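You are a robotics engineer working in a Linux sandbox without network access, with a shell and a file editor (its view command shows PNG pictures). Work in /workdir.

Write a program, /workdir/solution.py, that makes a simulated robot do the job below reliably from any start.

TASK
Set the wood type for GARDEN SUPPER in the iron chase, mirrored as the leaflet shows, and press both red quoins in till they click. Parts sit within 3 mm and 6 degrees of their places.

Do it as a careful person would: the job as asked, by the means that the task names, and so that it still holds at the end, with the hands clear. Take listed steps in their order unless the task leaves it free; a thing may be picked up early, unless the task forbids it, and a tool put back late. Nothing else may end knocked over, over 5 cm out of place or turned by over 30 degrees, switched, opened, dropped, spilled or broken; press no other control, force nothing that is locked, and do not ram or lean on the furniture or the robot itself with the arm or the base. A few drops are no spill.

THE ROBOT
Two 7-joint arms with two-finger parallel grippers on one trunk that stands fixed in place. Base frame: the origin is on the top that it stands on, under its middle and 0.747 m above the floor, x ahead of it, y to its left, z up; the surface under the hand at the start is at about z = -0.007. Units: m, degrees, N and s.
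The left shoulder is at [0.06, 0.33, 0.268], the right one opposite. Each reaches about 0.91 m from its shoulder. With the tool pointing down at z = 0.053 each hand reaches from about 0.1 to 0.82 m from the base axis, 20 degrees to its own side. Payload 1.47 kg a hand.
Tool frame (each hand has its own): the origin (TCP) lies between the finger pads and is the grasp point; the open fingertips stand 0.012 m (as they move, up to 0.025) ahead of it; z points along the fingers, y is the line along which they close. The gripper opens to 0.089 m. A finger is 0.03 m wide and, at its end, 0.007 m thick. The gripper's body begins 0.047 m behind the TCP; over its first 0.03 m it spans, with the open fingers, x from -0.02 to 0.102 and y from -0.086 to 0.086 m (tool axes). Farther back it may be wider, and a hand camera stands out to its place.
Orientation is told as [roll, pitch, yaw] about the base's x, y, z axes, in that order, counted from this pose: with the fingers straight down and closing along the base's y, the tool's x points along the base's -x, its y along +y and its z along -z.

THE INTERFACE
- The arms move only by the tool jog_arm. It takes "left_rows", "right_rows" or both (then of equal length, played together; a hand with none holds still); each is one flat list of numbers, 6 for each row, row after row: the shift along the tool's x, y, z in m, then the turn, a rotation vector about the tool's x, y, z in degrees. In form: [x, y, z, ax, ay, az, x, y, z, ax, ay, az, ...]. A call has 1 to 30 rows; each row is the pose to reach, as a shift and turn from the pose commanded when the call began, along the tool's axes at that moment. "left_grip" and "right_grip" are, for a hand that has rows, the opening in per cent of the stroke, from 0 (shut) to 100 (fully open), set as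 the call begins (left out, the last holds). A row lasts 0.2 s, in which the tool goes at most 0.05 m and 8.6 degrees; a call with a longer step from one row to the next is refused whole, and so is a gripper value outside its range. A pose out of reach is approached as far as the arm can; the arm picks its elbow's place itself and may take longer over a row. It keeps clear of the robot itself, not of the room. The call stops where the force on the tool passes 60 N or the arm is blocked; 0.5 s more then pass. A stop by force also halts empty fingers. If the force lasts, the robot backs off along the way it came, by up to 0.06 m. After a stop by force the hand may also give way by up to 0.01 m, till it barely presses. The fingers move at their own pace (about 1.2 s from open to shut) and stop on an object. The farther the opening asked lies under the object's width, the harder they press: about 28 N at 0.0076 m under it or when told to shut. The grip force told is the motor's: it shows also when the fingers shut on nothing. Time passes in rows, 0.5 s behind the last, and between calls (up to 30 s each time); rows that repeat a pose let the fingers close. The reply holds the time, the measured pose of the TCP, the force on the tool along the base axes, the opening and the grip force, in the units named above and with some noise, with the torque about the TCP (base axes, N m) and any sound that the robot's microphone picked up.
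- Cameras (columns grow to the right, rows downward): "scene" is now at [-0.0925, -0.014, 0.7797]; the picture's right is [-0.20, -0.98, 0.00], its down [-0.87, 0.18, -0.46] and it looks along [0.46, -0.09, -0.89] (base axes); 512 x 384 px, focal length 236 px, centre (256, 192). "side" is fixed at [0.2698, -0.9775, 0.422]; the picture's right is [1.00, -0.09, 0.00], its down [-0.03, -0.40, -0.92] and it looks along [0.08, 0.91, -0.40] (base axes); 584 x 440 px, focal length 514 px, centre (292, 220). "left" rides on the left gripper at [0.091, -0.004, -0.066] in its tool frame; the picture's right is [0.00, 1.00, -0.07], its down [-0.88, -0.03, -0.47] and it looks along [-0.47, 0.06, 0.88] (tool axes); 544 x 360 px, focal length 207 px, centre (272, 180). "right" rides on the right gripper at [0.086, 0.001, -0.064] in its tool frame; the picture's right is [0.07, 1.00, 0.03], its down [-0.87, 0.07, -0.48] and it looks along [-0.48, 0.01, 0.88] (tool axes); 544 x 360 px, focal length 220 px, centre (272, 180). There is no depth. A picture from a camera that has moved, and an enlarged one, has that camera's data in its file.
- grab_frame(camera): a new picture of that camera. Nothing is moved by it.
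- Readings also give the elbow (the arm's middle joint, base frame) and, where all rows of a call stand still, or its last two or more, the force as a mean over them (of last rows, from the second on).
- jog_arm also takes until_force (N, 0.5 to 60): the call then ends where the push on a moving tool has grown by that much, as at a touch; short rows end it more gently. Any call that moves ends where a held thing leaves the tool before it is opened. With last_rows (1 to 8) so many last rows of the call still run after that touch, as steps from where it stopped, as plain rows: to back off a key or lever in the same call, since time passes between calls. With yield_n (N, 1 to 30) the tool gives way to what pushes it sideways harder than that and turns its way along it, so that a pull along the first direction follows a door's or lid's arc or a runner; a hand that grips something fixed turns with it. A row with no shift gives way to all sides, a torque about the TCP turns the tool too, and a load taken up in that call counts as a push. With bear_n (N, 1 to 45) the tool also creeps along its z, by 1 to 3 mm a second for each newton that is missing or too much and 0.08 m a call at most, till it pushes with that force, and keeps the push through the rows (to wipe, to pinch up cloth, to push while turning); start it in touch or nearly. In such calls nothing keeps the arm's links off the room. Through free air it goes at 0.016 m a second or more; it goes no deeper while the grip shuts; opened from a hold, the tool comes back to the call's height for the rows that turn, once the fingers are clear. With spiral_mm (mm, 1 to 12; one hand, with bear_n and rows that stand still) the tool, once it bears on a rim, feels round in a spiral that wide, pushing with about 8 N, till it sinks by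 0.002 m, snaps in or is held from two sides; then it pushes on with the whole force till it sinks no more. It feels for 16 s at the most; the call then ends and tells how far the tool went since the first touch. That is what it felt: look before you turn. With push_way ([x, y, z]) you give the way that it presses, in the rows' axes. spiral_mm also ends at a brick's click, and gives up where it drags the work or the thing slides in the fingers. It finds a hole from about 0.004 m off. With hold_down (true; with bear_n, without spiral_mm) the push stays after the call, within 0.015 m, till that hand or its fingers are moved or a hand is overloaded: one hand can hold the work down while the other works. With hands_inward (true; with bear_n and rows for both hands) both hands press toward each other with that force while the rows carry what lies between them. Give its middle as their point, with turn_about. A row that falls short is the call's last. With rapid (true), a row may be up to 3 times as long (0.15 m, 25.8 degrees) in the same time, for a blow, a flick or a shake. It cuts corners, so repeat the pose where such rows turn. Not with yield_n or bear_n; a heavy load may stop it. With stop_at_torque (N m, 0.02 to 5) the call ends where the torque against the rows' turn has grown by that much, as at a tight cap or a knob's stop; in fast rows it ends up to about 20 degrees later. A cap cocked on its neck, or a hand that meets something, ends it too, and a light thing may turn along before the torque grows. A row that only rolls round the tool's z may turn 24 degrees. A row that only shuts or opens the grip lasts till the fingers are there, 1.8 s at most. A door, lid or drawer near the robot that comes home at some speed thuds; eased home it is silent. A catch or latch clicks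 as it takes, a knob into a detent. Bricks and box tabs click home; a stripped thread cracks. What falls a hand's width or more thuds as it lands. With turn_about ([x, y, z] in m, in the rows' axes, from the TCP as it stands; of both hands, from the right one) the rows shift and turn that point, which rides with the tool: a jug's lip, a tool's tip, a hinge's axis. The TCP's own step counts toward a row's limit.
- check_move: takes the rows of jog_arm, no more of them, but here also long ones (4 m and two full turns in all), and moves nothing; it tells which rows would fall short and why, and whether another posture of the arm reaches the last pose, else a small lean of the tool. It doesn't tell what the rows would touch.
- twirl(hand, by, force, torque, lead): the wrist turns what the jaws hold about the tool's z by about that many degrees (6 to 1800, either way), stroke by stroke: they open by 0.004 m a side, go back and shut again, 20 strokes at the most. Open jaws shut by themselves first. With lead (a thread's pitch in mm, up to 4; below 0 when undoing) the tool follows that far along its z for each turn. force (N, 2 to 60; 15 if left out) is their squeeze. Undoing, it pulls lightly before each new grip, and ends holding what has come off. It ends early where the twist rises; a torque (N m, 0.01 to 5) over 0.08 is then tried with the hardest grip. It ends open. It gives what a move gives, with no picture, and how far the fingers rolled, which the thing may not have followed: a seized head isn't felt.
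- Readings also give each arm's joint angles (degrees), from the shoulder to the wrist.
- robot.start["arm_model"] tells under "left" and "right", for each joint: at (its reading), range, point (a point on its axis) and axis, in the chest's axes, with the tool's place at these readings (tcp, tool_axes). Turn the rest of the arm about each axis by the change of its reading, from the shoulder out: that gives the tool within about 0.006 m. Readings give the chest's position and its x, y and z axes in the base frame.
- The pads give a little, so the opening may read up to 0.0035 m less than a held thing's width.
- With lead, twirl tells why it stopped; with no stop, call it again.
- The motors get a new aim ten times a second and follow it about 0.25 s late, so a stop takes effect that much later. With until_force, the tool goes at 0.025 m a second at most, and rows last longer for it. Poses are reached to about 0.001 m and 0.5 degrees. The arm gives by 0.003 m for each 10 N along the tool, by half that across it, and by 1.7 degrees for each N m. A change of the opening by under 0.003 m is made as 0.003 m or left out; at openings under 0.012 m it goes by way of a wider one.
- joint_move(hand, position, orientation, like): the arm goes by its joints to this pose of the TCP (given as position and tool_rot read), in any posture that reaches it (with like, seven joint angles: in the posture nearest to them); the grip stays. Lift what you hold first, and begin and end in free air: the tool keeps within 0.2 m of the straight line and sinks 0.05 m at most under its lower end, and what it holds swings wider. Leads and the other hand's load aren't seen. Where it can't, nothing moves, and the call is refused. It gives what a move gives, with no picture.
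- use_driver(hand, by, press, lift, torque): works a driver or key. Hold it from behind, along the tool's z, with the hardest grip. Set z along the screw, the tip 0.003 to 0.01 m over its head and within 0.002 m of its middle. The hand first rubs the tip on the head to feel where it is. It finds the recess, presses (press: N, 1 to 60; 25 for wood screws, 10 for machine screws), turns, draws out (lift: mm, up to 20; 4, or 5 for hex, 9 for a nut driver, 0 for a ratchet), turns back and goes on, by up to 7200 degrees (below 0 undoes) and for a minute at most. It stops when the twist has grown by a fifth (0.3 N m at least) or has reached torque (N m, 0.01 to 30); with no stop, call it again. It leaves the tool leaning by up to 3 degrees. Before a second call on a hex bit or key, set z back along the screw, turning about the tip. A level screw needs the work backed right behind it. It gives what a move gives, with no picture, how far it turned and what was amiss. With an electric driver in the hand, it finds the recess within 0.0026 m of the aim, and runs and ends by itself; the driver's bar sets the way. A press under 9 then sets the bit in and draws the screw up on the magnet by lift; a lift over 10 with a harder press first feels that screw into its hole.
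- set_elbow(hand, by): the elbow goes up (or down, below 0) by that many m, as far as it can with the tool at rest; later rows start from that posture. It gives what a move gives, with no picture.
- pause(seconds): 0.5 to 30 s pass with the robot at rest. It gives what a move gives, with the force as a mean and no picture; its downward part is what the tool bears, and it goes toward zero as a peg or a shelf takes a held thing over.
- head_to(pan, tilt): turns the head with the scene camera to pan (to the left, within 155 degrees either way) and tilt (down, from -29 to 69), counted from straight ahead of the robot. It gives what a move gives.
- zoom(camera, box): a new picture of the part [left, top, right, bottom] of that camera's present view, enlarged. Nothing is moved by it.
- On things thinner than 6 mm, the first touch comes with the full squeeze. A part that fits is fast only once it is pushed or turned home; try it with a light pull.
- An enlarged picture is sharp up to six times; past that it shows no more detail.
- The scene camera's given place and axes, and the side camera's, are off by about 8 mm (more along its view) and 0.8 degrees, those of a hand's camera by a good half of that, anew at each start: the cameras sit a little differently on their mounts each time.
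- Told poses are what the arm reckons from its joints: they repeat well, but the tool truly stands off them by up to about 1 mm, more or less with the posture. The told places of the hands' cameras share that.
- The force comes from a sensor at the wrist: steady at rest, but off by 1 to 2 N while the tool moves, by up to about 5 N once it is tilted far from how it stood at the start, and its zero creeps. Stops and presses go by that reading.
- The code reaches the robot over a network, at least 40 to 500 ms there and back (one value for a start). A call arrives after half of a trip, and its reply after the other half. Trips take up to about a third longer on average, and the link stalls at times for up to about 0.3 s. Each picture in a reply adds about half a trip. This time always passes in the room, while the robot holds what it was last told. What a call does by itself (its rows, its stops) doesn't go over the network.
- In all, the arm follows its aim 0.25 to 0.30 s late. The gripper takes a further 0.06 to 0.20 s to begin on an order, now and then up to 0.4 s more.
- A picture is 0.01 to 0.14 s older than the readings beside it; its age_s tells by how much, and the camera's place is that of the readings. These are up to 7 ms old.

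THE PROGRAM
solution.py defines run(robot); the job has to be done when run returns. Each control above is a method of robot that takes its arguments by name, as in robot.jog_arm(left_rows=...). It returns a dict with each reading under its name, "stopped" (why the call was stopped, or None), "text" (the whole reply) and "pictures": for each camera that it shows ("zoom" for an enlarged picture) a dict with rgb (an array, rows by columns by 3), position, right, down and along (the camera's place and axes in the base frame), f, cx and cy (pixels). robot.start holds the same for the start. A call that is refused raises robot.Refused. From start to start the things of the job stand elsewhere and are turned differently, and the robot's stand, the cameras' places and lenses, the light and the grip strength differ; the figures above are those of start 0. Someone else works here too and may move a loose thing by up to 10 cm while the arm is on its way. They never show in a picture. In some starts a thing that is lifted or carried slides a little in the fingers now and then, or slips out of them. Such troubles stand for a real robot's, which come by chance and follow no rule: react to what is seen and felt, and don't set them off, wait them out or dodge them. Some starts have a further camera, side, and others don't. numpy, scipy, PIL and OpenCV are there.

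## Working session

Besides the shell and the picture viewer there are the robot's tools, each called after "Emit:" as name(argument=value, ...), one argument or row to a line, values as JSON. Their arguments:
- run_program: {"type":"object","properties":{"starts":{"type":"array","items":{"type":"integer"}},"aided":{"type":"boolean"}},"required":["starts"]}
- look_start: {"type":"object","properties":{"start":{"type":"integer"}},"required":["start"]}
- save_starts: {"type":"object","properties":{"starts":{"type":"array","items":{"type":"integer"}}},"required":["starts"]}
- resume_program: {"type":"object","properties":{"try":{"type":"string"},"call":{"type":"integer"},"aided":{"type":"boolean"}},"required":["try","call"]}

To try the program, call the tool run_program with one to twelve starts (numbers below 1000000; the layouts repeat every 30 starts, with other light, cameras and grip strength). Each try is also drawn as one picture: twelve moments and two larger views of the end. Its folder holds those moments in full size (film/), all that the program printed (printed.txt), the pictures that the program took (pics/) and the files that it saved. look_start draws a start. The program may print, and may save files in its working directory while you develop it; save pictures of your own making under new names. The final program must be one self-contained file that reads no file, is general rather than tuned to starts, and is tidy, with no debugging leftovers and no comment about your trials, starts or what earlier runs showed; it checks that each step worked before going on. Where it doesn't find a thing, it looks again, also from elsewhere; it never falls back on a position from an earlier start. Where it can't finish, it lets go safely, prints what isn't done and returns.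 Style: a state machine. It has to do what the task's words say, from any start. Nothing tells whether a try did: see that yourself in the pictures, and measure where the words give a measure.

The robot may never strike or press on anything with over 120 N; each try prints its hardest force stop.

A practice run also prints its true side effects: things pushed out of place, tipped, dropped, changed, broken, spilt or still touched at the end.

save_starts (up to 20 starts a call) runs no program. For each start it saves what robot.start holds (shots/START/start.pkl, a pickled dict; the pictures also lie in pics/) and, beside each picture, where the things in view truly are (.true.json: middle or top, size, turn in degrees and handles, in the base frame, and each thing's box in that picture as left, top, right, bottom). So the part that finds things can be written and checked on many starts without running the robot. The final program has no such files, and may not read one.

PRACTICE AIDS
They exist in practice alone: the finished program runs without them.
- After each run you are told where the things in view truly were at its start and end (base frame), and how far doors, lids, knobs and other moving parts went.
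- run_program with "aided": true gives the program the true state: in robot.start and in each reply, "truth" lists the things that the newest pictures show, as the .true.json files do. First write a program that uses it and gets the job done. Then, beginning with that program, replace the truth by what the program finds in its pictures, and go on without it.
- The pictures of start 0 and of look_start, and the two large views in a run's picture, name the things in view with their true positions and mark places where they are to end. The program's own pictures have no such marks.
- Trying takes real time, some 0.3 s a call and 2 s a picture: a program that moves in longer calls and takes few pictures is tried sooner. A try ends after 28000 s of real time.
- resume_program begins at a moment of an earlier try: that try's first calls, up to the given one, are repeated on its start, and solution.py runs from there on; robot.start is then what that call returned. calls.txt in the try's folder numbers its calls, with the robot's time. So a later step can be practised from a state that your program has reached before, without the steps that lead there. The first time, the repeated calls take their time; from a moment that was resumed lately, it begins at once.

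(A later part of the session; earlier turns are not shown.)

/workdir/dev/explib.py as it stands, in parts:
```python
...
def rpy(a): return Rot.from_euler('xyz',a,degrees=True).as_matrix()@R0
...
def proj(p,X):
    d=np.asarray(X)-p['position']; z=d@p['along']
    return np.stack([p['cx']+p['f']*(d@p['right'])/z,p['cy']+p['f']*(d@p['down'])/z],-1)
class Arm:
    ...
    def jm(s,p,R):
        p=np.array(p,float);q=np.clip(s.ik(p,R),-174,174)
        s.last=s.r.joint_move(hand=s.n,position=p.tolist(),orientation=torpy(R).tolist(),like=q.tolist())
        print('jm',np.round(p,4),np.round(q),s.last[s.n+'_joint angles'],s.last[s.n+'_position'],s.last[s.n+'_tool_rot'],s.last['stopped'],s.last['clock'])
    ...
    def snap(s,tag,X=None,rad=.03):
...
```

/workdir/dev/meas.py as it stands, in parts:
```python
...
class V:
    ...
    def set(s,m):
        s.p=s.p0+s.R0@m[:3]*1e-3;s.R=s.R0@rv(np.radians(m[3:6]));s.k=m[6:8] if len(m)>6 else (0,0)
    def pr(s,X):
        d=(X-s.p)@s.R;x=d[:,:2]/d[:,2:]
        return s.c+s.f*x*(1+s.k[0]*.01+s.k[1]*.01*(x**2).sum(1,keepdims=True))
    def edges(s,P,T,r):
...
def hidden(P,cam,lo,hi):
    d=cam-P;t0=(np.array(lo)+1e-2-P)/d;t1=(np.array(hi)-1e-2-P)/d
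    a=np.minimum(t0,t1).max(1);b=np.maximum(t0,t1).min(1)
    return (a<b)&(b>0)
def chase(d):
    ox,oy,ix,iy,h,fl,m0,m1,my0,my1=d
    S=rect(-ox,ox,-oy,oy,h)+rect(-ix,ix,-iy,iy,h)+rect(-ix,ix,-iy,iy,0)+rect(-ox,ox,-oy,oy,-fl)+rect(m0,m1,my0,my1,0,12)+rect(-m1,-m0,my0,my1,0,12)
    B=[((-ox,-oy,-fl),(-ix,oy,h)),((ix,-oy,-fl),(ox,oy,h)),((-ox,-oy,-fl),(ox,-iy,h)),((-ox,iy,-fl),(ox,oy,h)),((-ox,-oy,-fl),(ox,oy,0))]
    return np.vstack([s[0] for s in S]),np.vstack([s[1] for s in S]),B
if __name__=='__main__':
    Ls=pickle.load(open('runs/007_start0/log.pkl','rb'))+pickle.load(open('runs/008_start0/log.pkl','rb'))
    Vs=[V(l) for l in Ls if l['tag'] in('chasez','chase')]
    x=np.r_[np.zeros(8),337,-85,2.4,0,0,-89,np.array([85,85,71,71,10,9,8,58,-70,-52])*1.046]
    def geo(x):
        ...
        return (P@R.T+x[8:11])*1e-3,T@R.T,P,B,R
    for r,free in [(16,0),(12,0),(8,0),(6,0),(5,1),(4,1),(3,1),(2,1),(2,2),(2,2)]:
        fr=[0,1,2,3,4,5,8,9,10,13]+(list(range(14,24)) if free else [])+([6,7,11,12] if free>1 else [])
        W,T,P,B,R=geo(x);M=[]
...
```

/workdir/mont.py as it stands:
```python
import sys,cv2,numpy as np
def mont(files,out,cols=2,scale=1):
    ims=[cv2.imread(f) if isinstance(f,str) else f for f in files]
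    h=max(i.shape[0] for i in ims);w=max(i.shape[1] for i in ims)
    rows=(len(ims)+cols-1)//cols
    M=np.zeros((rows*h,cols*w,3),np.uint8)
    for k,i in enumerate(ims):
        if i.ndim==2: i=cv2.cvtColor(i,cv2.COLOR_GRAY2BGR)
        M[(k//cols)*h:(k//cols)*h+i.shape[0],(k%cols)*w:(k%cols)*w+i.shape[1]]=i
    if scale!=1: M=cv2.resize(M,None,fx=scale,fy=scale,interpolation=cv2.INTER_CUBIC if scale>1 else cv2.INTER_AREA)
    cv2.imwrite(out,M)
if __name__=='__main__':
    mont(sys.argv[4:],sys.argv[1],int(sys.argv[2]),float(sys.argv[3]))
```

```bash
cd /workdir; sed -i 's/list(range(14,24)) if free/[14,15,16,17,20,21,22,23]+([18,19] if r<3 else []) if free/; s/10,9,8,58,-70,-52/10,9,10,60,-70,-53/; s/x=np.r_\[np.zeros(8),/x=np.r_[.4,.5,4.4,-.15,-.09,-.65,0,0,/; s/\[(16,0),(12,0),(8,0),(6,0),(5,1),(4,1)/[(4,0),(3,1)/' dev/meas.py; python3 dev/meas.py
```

```text
2 [0.29, 0.58, 4.28, -0.16, -0.06, -0.65, 0.0, 0.0, 336.93, -85.18, 3.15, 0.0, 0.0, -89.12] [84.82, 84.99, 70.82, 70.92, 9.63, 5.33, 10.0, 59.77, -69.61, -53.73] [0.12 0.14 0.13 0.16 0.16 0.13 0.13 0.17 0.23 0.15 0.42 0.24 0.3 ]
2 [0.28, 0.56, 4.34, -0.16, -0.06, -0.66, 0.03, -0.04, 336.93, -85.17, 3.17, -0.01, -0.04, -89.11] [84.78, 84.95, 70.79, 70.88, 9.62, 4.58, 9.99, 59.73, -69.56, -53.69] [0.12 0.13 0.13 0.14 0.16 0.13 0.12 0.16 0.23 0.13 0.43 0.24 0.32]
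2 [0.28, 0.56, 4.34, -0.16, -0.06, -0.66, 0.04, -0.04, 336.93, -85.17, 3.17, -0.01, -0.04, -89.11] [84.78, 84.94, 70.78, 70.87, 9.62, 4.78, 9.99, 59.73, -69.56, -53.69] [0.11 0.13 0.12 0.14 0.16 0.14 0.12 0.16 0.23 0.13 0.43 0.24 0.33]
```

View /workdir/pics/m.png

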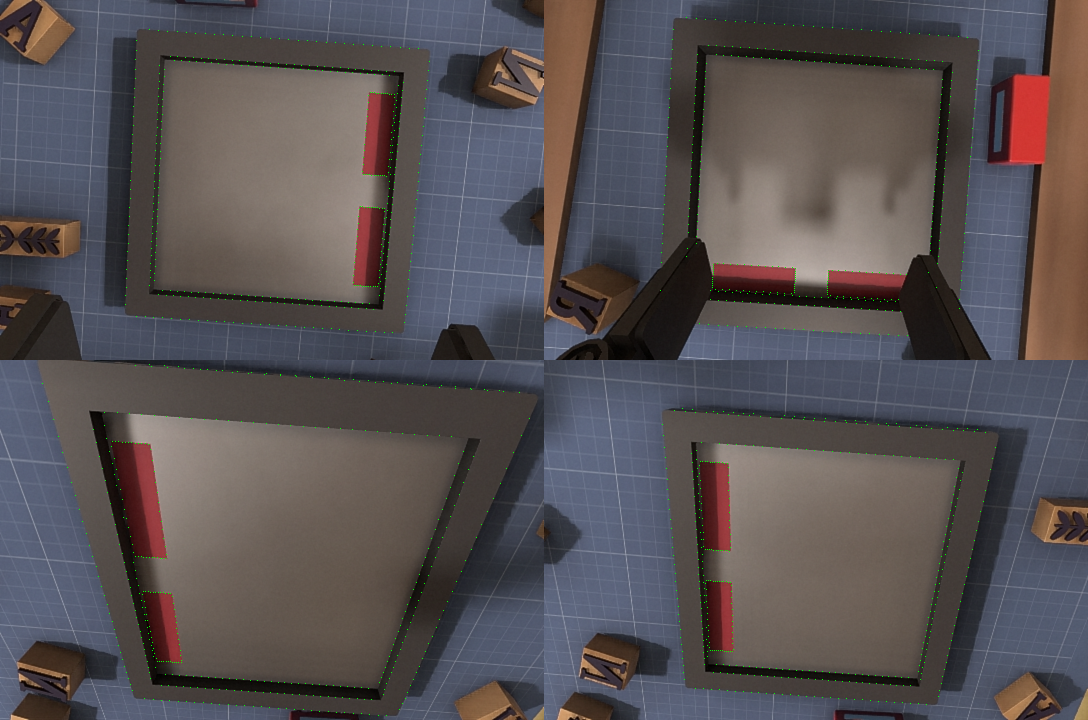

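```bash
cd /workdir; sed -i "s/^        print('jm'.*/        if s.last['stopped']: print('jm',p,s.last['stopped'])/; s/ print(r\[\"text\"\],list(r));//" dev/explib.py; cat dev/explib.py > solution.py; cat >> solution.py <<'E'
import time
def run(robot):
    log=[];t0=time.time()
    L=Arm(robot,'left',log);A=Arm(robot,'right',log)
    T=robot.start['truth']
    park=lambda H:H.jm([.33,.43 if H is L else -.43,.28],rpy([0,0,180]))
    try:
        park(L);park(A)
        r=robot.grab_frame(camera='scene');sc=r['pictures']['scene'];log.append(dict(tag='scene',pic=sc,truth=T))
        for x in (.07,.27,.48):
            for y in (.4,.16,-.08,-.32,-.54):
                uv=proj(sc,np.array([[x+a,y+b,0] for a in (-.125,.125) for b in (-.15,.15)]))
                lo=np.clip(uv.min(0),0,[512,384]);hi=np.clip(uv.max(0),0,[512,384])
                r=robot.zoom(camera='scene',box=[int(v) for v in (*lo,*hi)]);log.append(dict(tag='tile',pic=r['pictures']['zoom']))
        ch=[t for t in T if t['name']=='iron chase'][0];c=np.array(ch['centre'])
        rng=np.random.default_rng(0)
        for H in (L,A):
            for yaw,h,tilt in ((90,.10,0),(90,.17,25),(180,.10,28),(180,.2,0),(-90,.10,0),(-90,.17,25)):
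                R=rpy([0,0,yaw+ch['yaw']+90])@Rot.from_euler('y',tilt,degrees=True).as_matrix()
                al=R@H.cR[:,2]; cam=c+al*(h+.07)/al[2]*[.7,.7,1]
                try: H.jm(cam-R@H.cp,R);H.snap('chasez',c,.13)
                except robot.Refused as e: print(yaw,h,tilt,e)
            mine=[t for t in T if t is not ch and (t['centre'][1]>0)==(H is L) and t['centre'][0]>.2]
            mine.sort(key=lambda t:-t['tilt']-(' s ' in t['name'])*5-('strip' in t['name'])*4+rng.random())
            for t in mine[:5]:
                X=np.array(t['centre'])
                R=rpy([0,0,t['yaw']+180*rng.integers(2)])
                try: H.jm(X+[0,0,.08]-R[:,0]*.02,R)
                except robot.Refused as e: continue
                H.snap(t['name'],X,max(t['size'])*.6+.03)
            park(H)
    finally:
        pickle.dump(log,open('log.pkl','wb'));print(time.time()-t0)
E
cp solution.py dev/collect.py
```

```text
(no output)
```

Emit:
run_program(
  starts=[0,6,13,15,19,29],
  aided=true,
)

```text
start 0: the program ran to its end; ended at 106 s after 66 calls; force stops 0; side effects: none; picture: runs/009_start0/film.png
truly, at the start (base frame, m): iron chase middle [0.337, -0.085, 0.003], turned -89.0 degrees; letter g block middle [0.144, -0.077, 0.005], turned -43.0 degrees; letter a block middle [0.493, -0.171, 0.005], turned 142.0 degrees; letter r block middle [0.255, 0.049, 0.005], turned -20.0 degrees; letter d block middle [0.414, -0.443, 0.011], turned -99.0 degrees; letter e block middle [0.394, 0.234, 0.011], turned 82.0 degrees; letter n block middle [0.193, -0.163, 0.005], turned -107.0 degrees; spacing strip middle [0.354, -0.338, 0.005], turned 129.0 degrees; leaf block middle [0.493, -0.039, 0.005], turned 1.0 degrees; daisy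 block middle [0.167, -0.215, 0.005], turned 157.0 degrees; leaf block middle [0.331, 0.324, 0.011], turned -38.0 degrees; spacing strip middle [0.314, -0.389, 0.005], turned 142.0 degrees; letter s block middle [0.474, 0.081, 0.011], turned -146.0 degrees; letter u block middle [0.11, 0.08, 0.005], turned -3.0 degrees; letter p block middle [0.527, -0.383, 0.008], turned -85.0 degrees; letter p block middle [0.394, 0.177, 0.011], turned 101.0 degrees
truly, at the end (base frame, m): iron chase middle [0.337, -0.085, 0.003], turned -89.0 degrees; letter g block middle [0.144, -0.077, 0.005], turned -43.0 degrees; letter a block middle [0.493, -0.171, 0.005], turned 142.0 degrees; letter r block middle [0.255, 0.049, 0.005], turned -20.0 degrees; letter d block middle [0.414, -0.443, 0.011], turned -99.0 degrees; letter e block middle [0.394, 0.234, 0.011], turned 82.0 degrees; letter n block middle [0.193, -0.163, 0.005], turned -107.0 degrees; spacing strip middle [0.354, -0.338, 0.005], turned 129.0 degrees; leaf block middle [0.493, -0.039, 0.005], turned 1.0 degrees; daisy block middle [0.167, -0.215, 0.005], turned 157.0 degrees; leaf block middle [0.331, 0.324, 0.011], turned -38.0 degrees; spacing strip middle [0.314, -0.389, 0.005], turned 142.0 degrees; letter s block middle [0.474, 0.081, 0.011], turned -146.0 degrees; letter u block middle [0.11, 0.08, 0.005], turned -3.0 degrees; letter p block middle [0.527, -0.383, 0.008], turned -85.0 degrees; letter p block middle [0.394, 0.177, 0.011], turned 101.0 degrees
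60.742337703704834

start 6: the program ran to its end; ended at 63 s after 62 calls; force stops 0; side effects: none; picture: runs/009_start6/film.png
truly, at the start (base frame, m): iron chase middle [0.34, 0.071, 0.005], turned -92.0 degrees; letter g block middle [0.17, 0.127, 0.007], turned -153.0 degrees; letter a block middle [0.392, 0.301, 0.013], turned -82.0 degrees; letter r block middle [0.27, -0.232, 0.013], turned -108.0 degrees; letter d block middle [0.264, 0.226, 0.013], turned -69.0 degrees; letter e block middle [0.32, 0.421, 0.013], turned 119.0 degrees; letter n block middle [0.427, 0.246, 0.013], turned 56.0 degrees; spacing strip middle [0.354, -0.186, 0.008], turned 77.0 degrees; leaf block middle [0.259, 0.305, 0.013], turned -180.0 degrees; daisy block middle [0.134, 0.0, 0.007], turned 126.0 degrees; leaf block middle [0.491, 0.101, 0.007], turned 47.0 degrees; spacing strip middle [0.389, -0.058, 0.002], turned 178.0 degrees; letter s block middle [0.166, -0.306, 0.013], turned -126.0 degrees; letter u block middle [0.356, 0.443, 0.013], turned -143.0 degrees; letter p block middle [0.183, -0.075, 0.011], turned 50.0 degrees; letter p block middle [0.117, 0.099, 0.007], turned -74.0 degrees
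truly, at the end (base frame, m): iron chase middle [0.34, 0.071, 0.005], turned -92.0 degrees; letter g block middle [0.17, 0.127, 0.007], turned -153.0 degrees; letter a block middle [0.392, 0.301, 0.013], turned -82.0 degrees; letter r block middle [0.27, -0.232, 0.013], turned -108.0 degrees; letter d block middle [0.264, 0.226, 0.013], turned -69.0 degrees; letter e block middle [0.32, 0.421, 0.013], turned 119.0 degrees; letter n block middle [0.427, 0.246, 0.013], turned 56.0 degrees; spacing strip middle [0.354, -0.186, 0.008], turned 77.0 degrees; leaf block middle [0.259, 0.305, 0.013], turned -180.0 degrees; daisy block middle [0.134, 0.0, 0.007], turned 126.0 degrees; leaf block middle [0.491, 0.101, 0.007], turned 47.0 degrees; spacing strip middle [0.389, -0.058, 0.002], turned 178.0 degrees; letter s block middle [0.166, -0.306, 0.013], turned -126.0 degrees; letter u block middle [0.356, 0.443, 0.013], turned -143.0 degrees; letter p block middle [0.183, -0.075, 0.011], turned 50.0 degrees; letter p block middle [0.117, 0.099, 0.007], turned -74.0 degrees
42.26296925544739

start 13: the program ran to its end; ended at 77 s after 64 calls; force stops 0; side effects: none; picture: runs/009_start13/film.png
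truly, at the start (base frame, m): iron chase middle [0.323, 0.002, 0.003], turned -83.0 degrees; letter g block middle [0.489, 0.029, 0.005], turned 159.0 degrees; letter a block middle [0.388, 0.142, 0.009], turned -73.0 degrees; letter r block middle [0.221, 0.247, 0.012], turned -61.0 degrees; letter d block middle [0.468, -0.082, 0.005], turned 109.0 degrees; letter e block middle [0.169, -0.305, 0.005], turned -100.0 degrees; letter n block middle [0.375, 0.25, 0.012], turned 66.0 degrees; spacing strip middle [0.36, -0.211, 0.006], turned 88.0 degrees; leaf block middle [0.47, 0.144, 0.01], turned 109.0 degrees; daisy block middle [0.1, -0.241, 0.005], turned -30.0 degrees; leaf block middle [0.232, 0.148, 0.005], turned 68.0 degrees; spacing strip middle [0.431, -0.273, 0.006], turned -131.0 degrees; letter s block middle [0.496, -0.168, 0.012], turned -36.0 degrees; letter u block middle [0.369, 0.411, 0.012], turned 65.0 degrees; letter p block middle [0.378, 0.344, 0.012], turned 149.0 degrees; letter p block middle [0.163, 0.246, 0.005], turned -17.0 degrees
truly, at the end (base frame, m): iron chase middle [0.323, 0.002, 0.003], turned -83.0 degrees; letter g block middle [0.489, 0.029, 0.005], turned 159.0 degrees; letter a block middle [0.388, 0.142, 0.009], turned -73.0 degrees; letter r block middle [0.221, 0.247, 0.012], turned -61.0 degrees; letter d block middle [0.468, -0.082, 0.005], turned 109.0 degrees; letter e block middle [0.169, -0.305, 0.005], turned -100.0 degrees; letter n block middle [0.375, 0.25, 0.012], turned 66.0 degrees; spacing strip middle [0.36, -0.211, 0.006], turned 88.0 degrees; leaf block middle [0.47, 0.144, 0.01], turned 109.0 degrees; daisy block middle [0.1, -0.241, 0.005], turned -30.0 degrees; leaf block middle [0.232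, 0.148, 0.005], turned 68.0 degrees; spacing strip middle [0.431, -0.273, 0.006], turned -131.0 degrees; letter s block middle [0.496, -0.168, 0.012], turned -36.0 degrees; letter u block middle [0.369, 0.411, 0.012], turned 65.0 degrees; letter p block middle [0.378, 0.344, 0.012], turned 149.0 degrees; letter p block middle [0.163, 0.246, 0.005], turned -17.0 degrees
48.208176612854004

start 15: the program ran to its end; ended at 90 s after 66 calls; force stops 0; side effects: none; picture: runs/009_start15/film.png
truly, at the start (base frame, m): iron chase middle [0.283, -0.052, 0.001], turned -100.0 degrees; letter g block middle [0.154, 0.362, 0.003], turned 63.0 degrees; letter a block middle [0.253, -0.293, 0.01], turned 21.0 degrees; letter r block middle [0.223, 0.284, 0.01], turned -95.0 degrees; letter d block middle [0.186, 0.214, 0.01], turned -8.0 degrees; letter e block middle [0.459, -0.364, 0.01], turned 47.0 degrees; letter n block middle [0.279, 0.083, 0.007], turned -14.0 degrees; spacing strip middle [0.346, -0.304, 0.005], turned 100.0 degrees; leaf block middle [0.416, -0.013, 0.003], turned -74.0 degrees; daisy block middle [0.083, -0.195, 0.003], turned 125.0 degrees; leaf block middle [0.472, 0.174, 0.01], turned 104.0 degrees; spacing strip middle [0.47, -0.273, 0.005], turned 68.0 degrees; letter s block middle [0.367, 0.258, 0.01], turned -43.0 degrees; letter u block middle [0.323, -0.475, 0.01], turned 136.0 degrees; letter p block middle [0.207, 0.24, 0.01], turned -43.0 degrees; letter p block middle [0.231, 0.329, 0.01], turned -119.0 degrees
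truly, at the end (base frame, m): iron chase middle [0.283, -0.052, 0.001], turned -100.0 degrees; letter g block middle [0.154, 0.362, 0.003], turned 63.0 degrees; letter a block middle [0.253, -0.293, 0.01], turned 21.0 degrees; letter r block middle [0.223, 0.284, 0.01], turned -95.0 degrees; letter d block middle [0.186, 0.214, 0.01], turned -8.0 degrees; letter e block middle [0.459, -0.364, 0.01], turned 47.0 degrees; letter n block middle [0.279, 0.083, 0.007], turned -14.0 degrees; spacing strip middle [0.346, -0.304, 0.005], turned 100.0 degrees; leaf block middle [0.416, -0.013, 0.003], turned -74.0 degrees; daisy block middle [0.083, -0.195, 0.003], turned 125.0 degrees; leaf block middle [0.472, 0.174, 0.01], turned 104.0 degrees; spacing strip middle [0.47, -0.273, 0.005], turned 68.0 degrees; letter s block middle [0.367, 0.258, 0.01], turned -43.0 degrees; letter u block middle [0.323, -0.475, 0.01], turned 136.0 degrees; letter p block middle [0.207, 0.24, 0.01], turned -43.0 degrees; letter p block middle [0.231, 0.329, 0.01], turned -119.0 degrees
55.66460680961609

start 19: the program ran to its end; ended at 79 s after 62 calls; force stops 0; side effects: none; picture: runs/009_start19/film.png
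truly, at the start (base frame, m): iron chase middle [0.302, 0.013, 0.008], turned -88.0 degrees; letter g block middle [0.493, 0.088, 0.01], turned -86.0 degrees; letter a block middle [0.099, -0.051, 0.01], turned -19.0 degrees; letter r block middle [0.327, 0.391, 0.016], turned 151.0 degrees; letter d block middle [0.358, 0.212, 0.016], turned -43.0 degrees; letter e block middle [0.384, 0.251, 0.016], turned -94.0 degrees; letter n block middle [0.288, 0.203, 0.016], turned -61.0 degrees; spacing strip middle [0.311, -0.232, 0.01], turned -120.0 degrees; leaf block middle [0.424, 0.103, 0.01], turned -63.0 degrees; daisy block middle [0.229, -0.252, 0.016], turned 151.0 degrees; leaf block middle [0.054, 0.15, 0.01], turned 87.0 degrees; spacing strip middle [0.127, -0.222, 0.008], turned 172.0 degrees; letter s block middle [0.489, 0.361, 0.016], turned -94.0 degrees; letter u block middle [0.145, 0.061, 0.01], turned -100.0 degrees; letter p block middle [0.427, -0.36, 0.016], turned -34.0 degrees; letter p block middle [0.272, 0.387, 0.016], turned 152.0 degrees
truly, at the end (base frame, m): iron chase middle [0.302, 0.013, 0.008], turned -88.0 degrees; letter g block middle [0.493, 0.088, 0.01], turned -86.0 degrees; letter a block middle [0.099, -0.051, 0.01], turned -19.0 degrees; letter r block middle [0.327, 0.391, 0.016], turned 151.0 degrees; letter d block middle [0.358, 0.212, 0.016], turned -43.0 degrees; letter e block middle [0.384, 0.251, 0.016], turned -94.0 degrees; letter n block middle [0.288, 0.203, 0.016], turned -61.0 degrees; spacing strip middle [0.311, -0.232, 0.01], turned -120.0 degrees; leaf block middle [0.424, 0.103, 0.01], turned -63.0 degrees; daisy block middle [0.229, -0.252, 0.016], turned 151.0 degrees; leaf block middle [0.054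, 0.15, 0.01], turned 87.0 degrees; spacing strip middle [0.127, -0.222, 0.008], turned 172.0 degrees; letter s block middle [0.489, 0.361, 0.016], turned -94.0 degrees; letter u block middle [0.145, 0.061, 0.01], turned -100.0 degrees; letter p block middle [0.427, -0.36, 0.016], turned -34.0 degrees; letter p block middle [0.272, 0.387, 0.016], turned 152.0 degrees
50.13809132575989

start 29: the program ran to its end; ended at 71 s after 62 calls; force stops 0; side effects: none; picture: runs/009_start29/film.png
truly, at the start (base frame, m): iron chase middle [0.328, -0.159, 0.002], turned -73.0 degrees; letter g block middle [0.489, 0.042, 0.011], turned -121.0 degrees; letter a block middle [0.215, -0.484, 0.007], turned 19.0 degrees; letter r block middle [0.161, 0.139, 0.011], turned 10.0 degrees; letter d block middle [0.359, 0.096, 0.011], turned -113.0 degrees; letter e block middle [0.417, -0.596, 0.004], turned -22.0 degrees; letter n block middle [0.336, 0.132, 0.011], turned 139.0 degrees; spacing strip middle [0.393, -0.394, 0.005], turned 66.0 degrees; leaf block middle [0.245, -0.416, 0.011], turned -100.0 degrees; daisy block middle [0.186, -0.272, 0.004], turned -14.0 degrees; leaf block middle [0.156, -0.016, 0.009], turned 7.0 degrees; spacing strip middle [0.45, -0.049, 0.003], turned -128.0 degrees; letter s block middle [0.158, 0.189, 0.011], turned -126.0 degrees; letter u block middle [0.486, -0.244, 0.004], turned 30.0 degrees; letter p block middle [0.448, -0.48, 0.011], turned -92.0 degrees; letter p block middle [0.218, 0.073, 0.011], turned 104.0 degrees
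truly, at the end (base frame, m): iron chase middle [0.328, -0.159, 0.002], turned -73.0 degrees; letter g block middle [0.489, 0.042, 0.011], turned -121.0 degrees; letter a block middle [0.215, -0.484, 0.007], turned 19.0 degrees; letter r block middle [0.161, 0.139, 0.011], turned 10.0 degrees; letter d block middle [0.359, 0.096, 0.011], turned -113.0 degrees; letter e block middle [0.417, -0.596, 0.004], turned -22.0 degrees; letter n block middle [0.336, 0.132, 0.011], turned 139.0 degrees; spacing strip middle [0.393, -0.394, 0.005], turned 66.0 degrees; leaf block middle [0.245, -0.416, 0.011], turned -100.0 degrees; daisy block middle [0.186, -0.272, 0.004], turned -14.0 degrees; leaf block middle [0.156, -0.016, 0.009], turned 7.0 degrees; spacing strip middle [0.45, -0.049, 0.003], turned -128.0 degrees; letter s block middle [0.158, 0.189, 0.011], turned -126.0 degrees; letter u block middle [0.486, -0.244, 0.004], turned 30.0 degrees; letter p block middle [0.448, -0.48, 0.011], turned -92.0 degrees; letter p block middle [0.218, 0.073, 0.011], turned 104.0 degrees
180 0.1 28 it found no way there; nothing moved
-90 0.17 25 it found no way there; nothing moved
45.39562249183655
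```

```bash
cd /workdir; cat > dev/meas2.py <<'E'
import sys;sys.path.insert(0,'dev')
from meas import *
def calib(Vs,x0):
    x=np.r_[np.zeros(8),x0,np.array([85,85.15,71,71.15,10,9,10,60,-69.8,-53.8])*1.044]
    def geo(x):
        P,T,B=chase(x[14:]);R=Rot.from_euler('xyz',x[11:14],degrees=True).as_matrix()
        for v in Vs: v.set(x[:8])
        return (P@R.T+x[8:11])*1e-3,T@R.T,P,B,R
    for r in (16,12,8,6,4,3,2,2):
        fr=[0,1,2,3,4,5,8,9,10,13]
        W,T,P,B,R=geo(x);M=[]
        for v in Vs:
            cam=R.T@(v.p*1e3-x[8:11]);q,n,ok=v.edges(W,T,r)
            for b in B: ok&=~hidden(P,cam,*b)
            M.append((q,n,ok))
        def res(y,split=False):
            z=x.copy();z[fr]=y;W=geo(z)[0]
            o=[((v.pr(W[ok])-q[ok])*n[ok]).sum(1) for v,(q,n,ok) in zip(Vs,M)]
            return o if split else np.concatenate(o+[(y-x[fr])*.1])
        s=least_squares(res,x[fr],loss='cauchy',f_scale=r/4);x[fr]=s.x
    print(np.round(x[:14],2).tolist(),np.round([np.median(abs(e)) for e in res(s.x,True)],2))
    return x
def flat(v,o,ax,ay,w,h,px):
    gx,gy=np.meshgrid((np.arange(w)-(w-1)/2)*px,-(np.arange(h)-(h-1)/2)*px)
    X=np.array(o)+gx.reshape(-1,1)*ax+gy.reshape(-1,1)*ay
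    uv=v.pr(X).reshape(h,w,2).astype(np.float32)
    return cv2.remap(v.rgb,uv,None,cv2.INTER_LINEAR)
if __name__=='__main__':
    Ls=pickle.load(open('runs/009_start0/log.pkl','rb'))
    m={h:calib([V(l) for l in Ls if l['tag']=='chasez' and l['hand']==h],[337,-85,2.8,0,0,-89])[:8] for h in ('left','right')}
    pickle.dump(m,open('dev/mount0.pkl','wb'))
    out=[]
    for s in (6,29):
        Ls=pickle.load(open(f'runs/009_start{s}/log.pkl','rb'))
        M=np.zeros((700,1250,3),np.uint8)
        for l in Ls:
            if l['tag']=='tile':
                f=flat(V(l),[.29,-.05,.015],np.array([0,-1,0]),np.array([1,0,0]),1250,700,.001)
                k=cv2.erode((f.max(2)>0).astype(np.uint8),np.ones((3,3)))>0;M[k]=f[k]
        out.append(M[:,:,::-1])
    mont(out,'pics/m.png',1)
E
python3 dev/meas2.py
```

```text
[-4.19, 8.75, -7.48, -0.05, 0.2, 0.4, 0.0, 0.0, 336.72, -84.81, 13.87, 0.0, 0.0, -89.71] [0.61 0.28 0.45 0.4  0.63 0.24]
[0.82, 0.23, 4.37, -0.18, -0.23, -0.31, 0.0, 0.0, 337.0, -85.14, 2.55, 0.0, 0.0, -89.49] [0.16 0.18 0.13 0.19 0.16 0.19]
```

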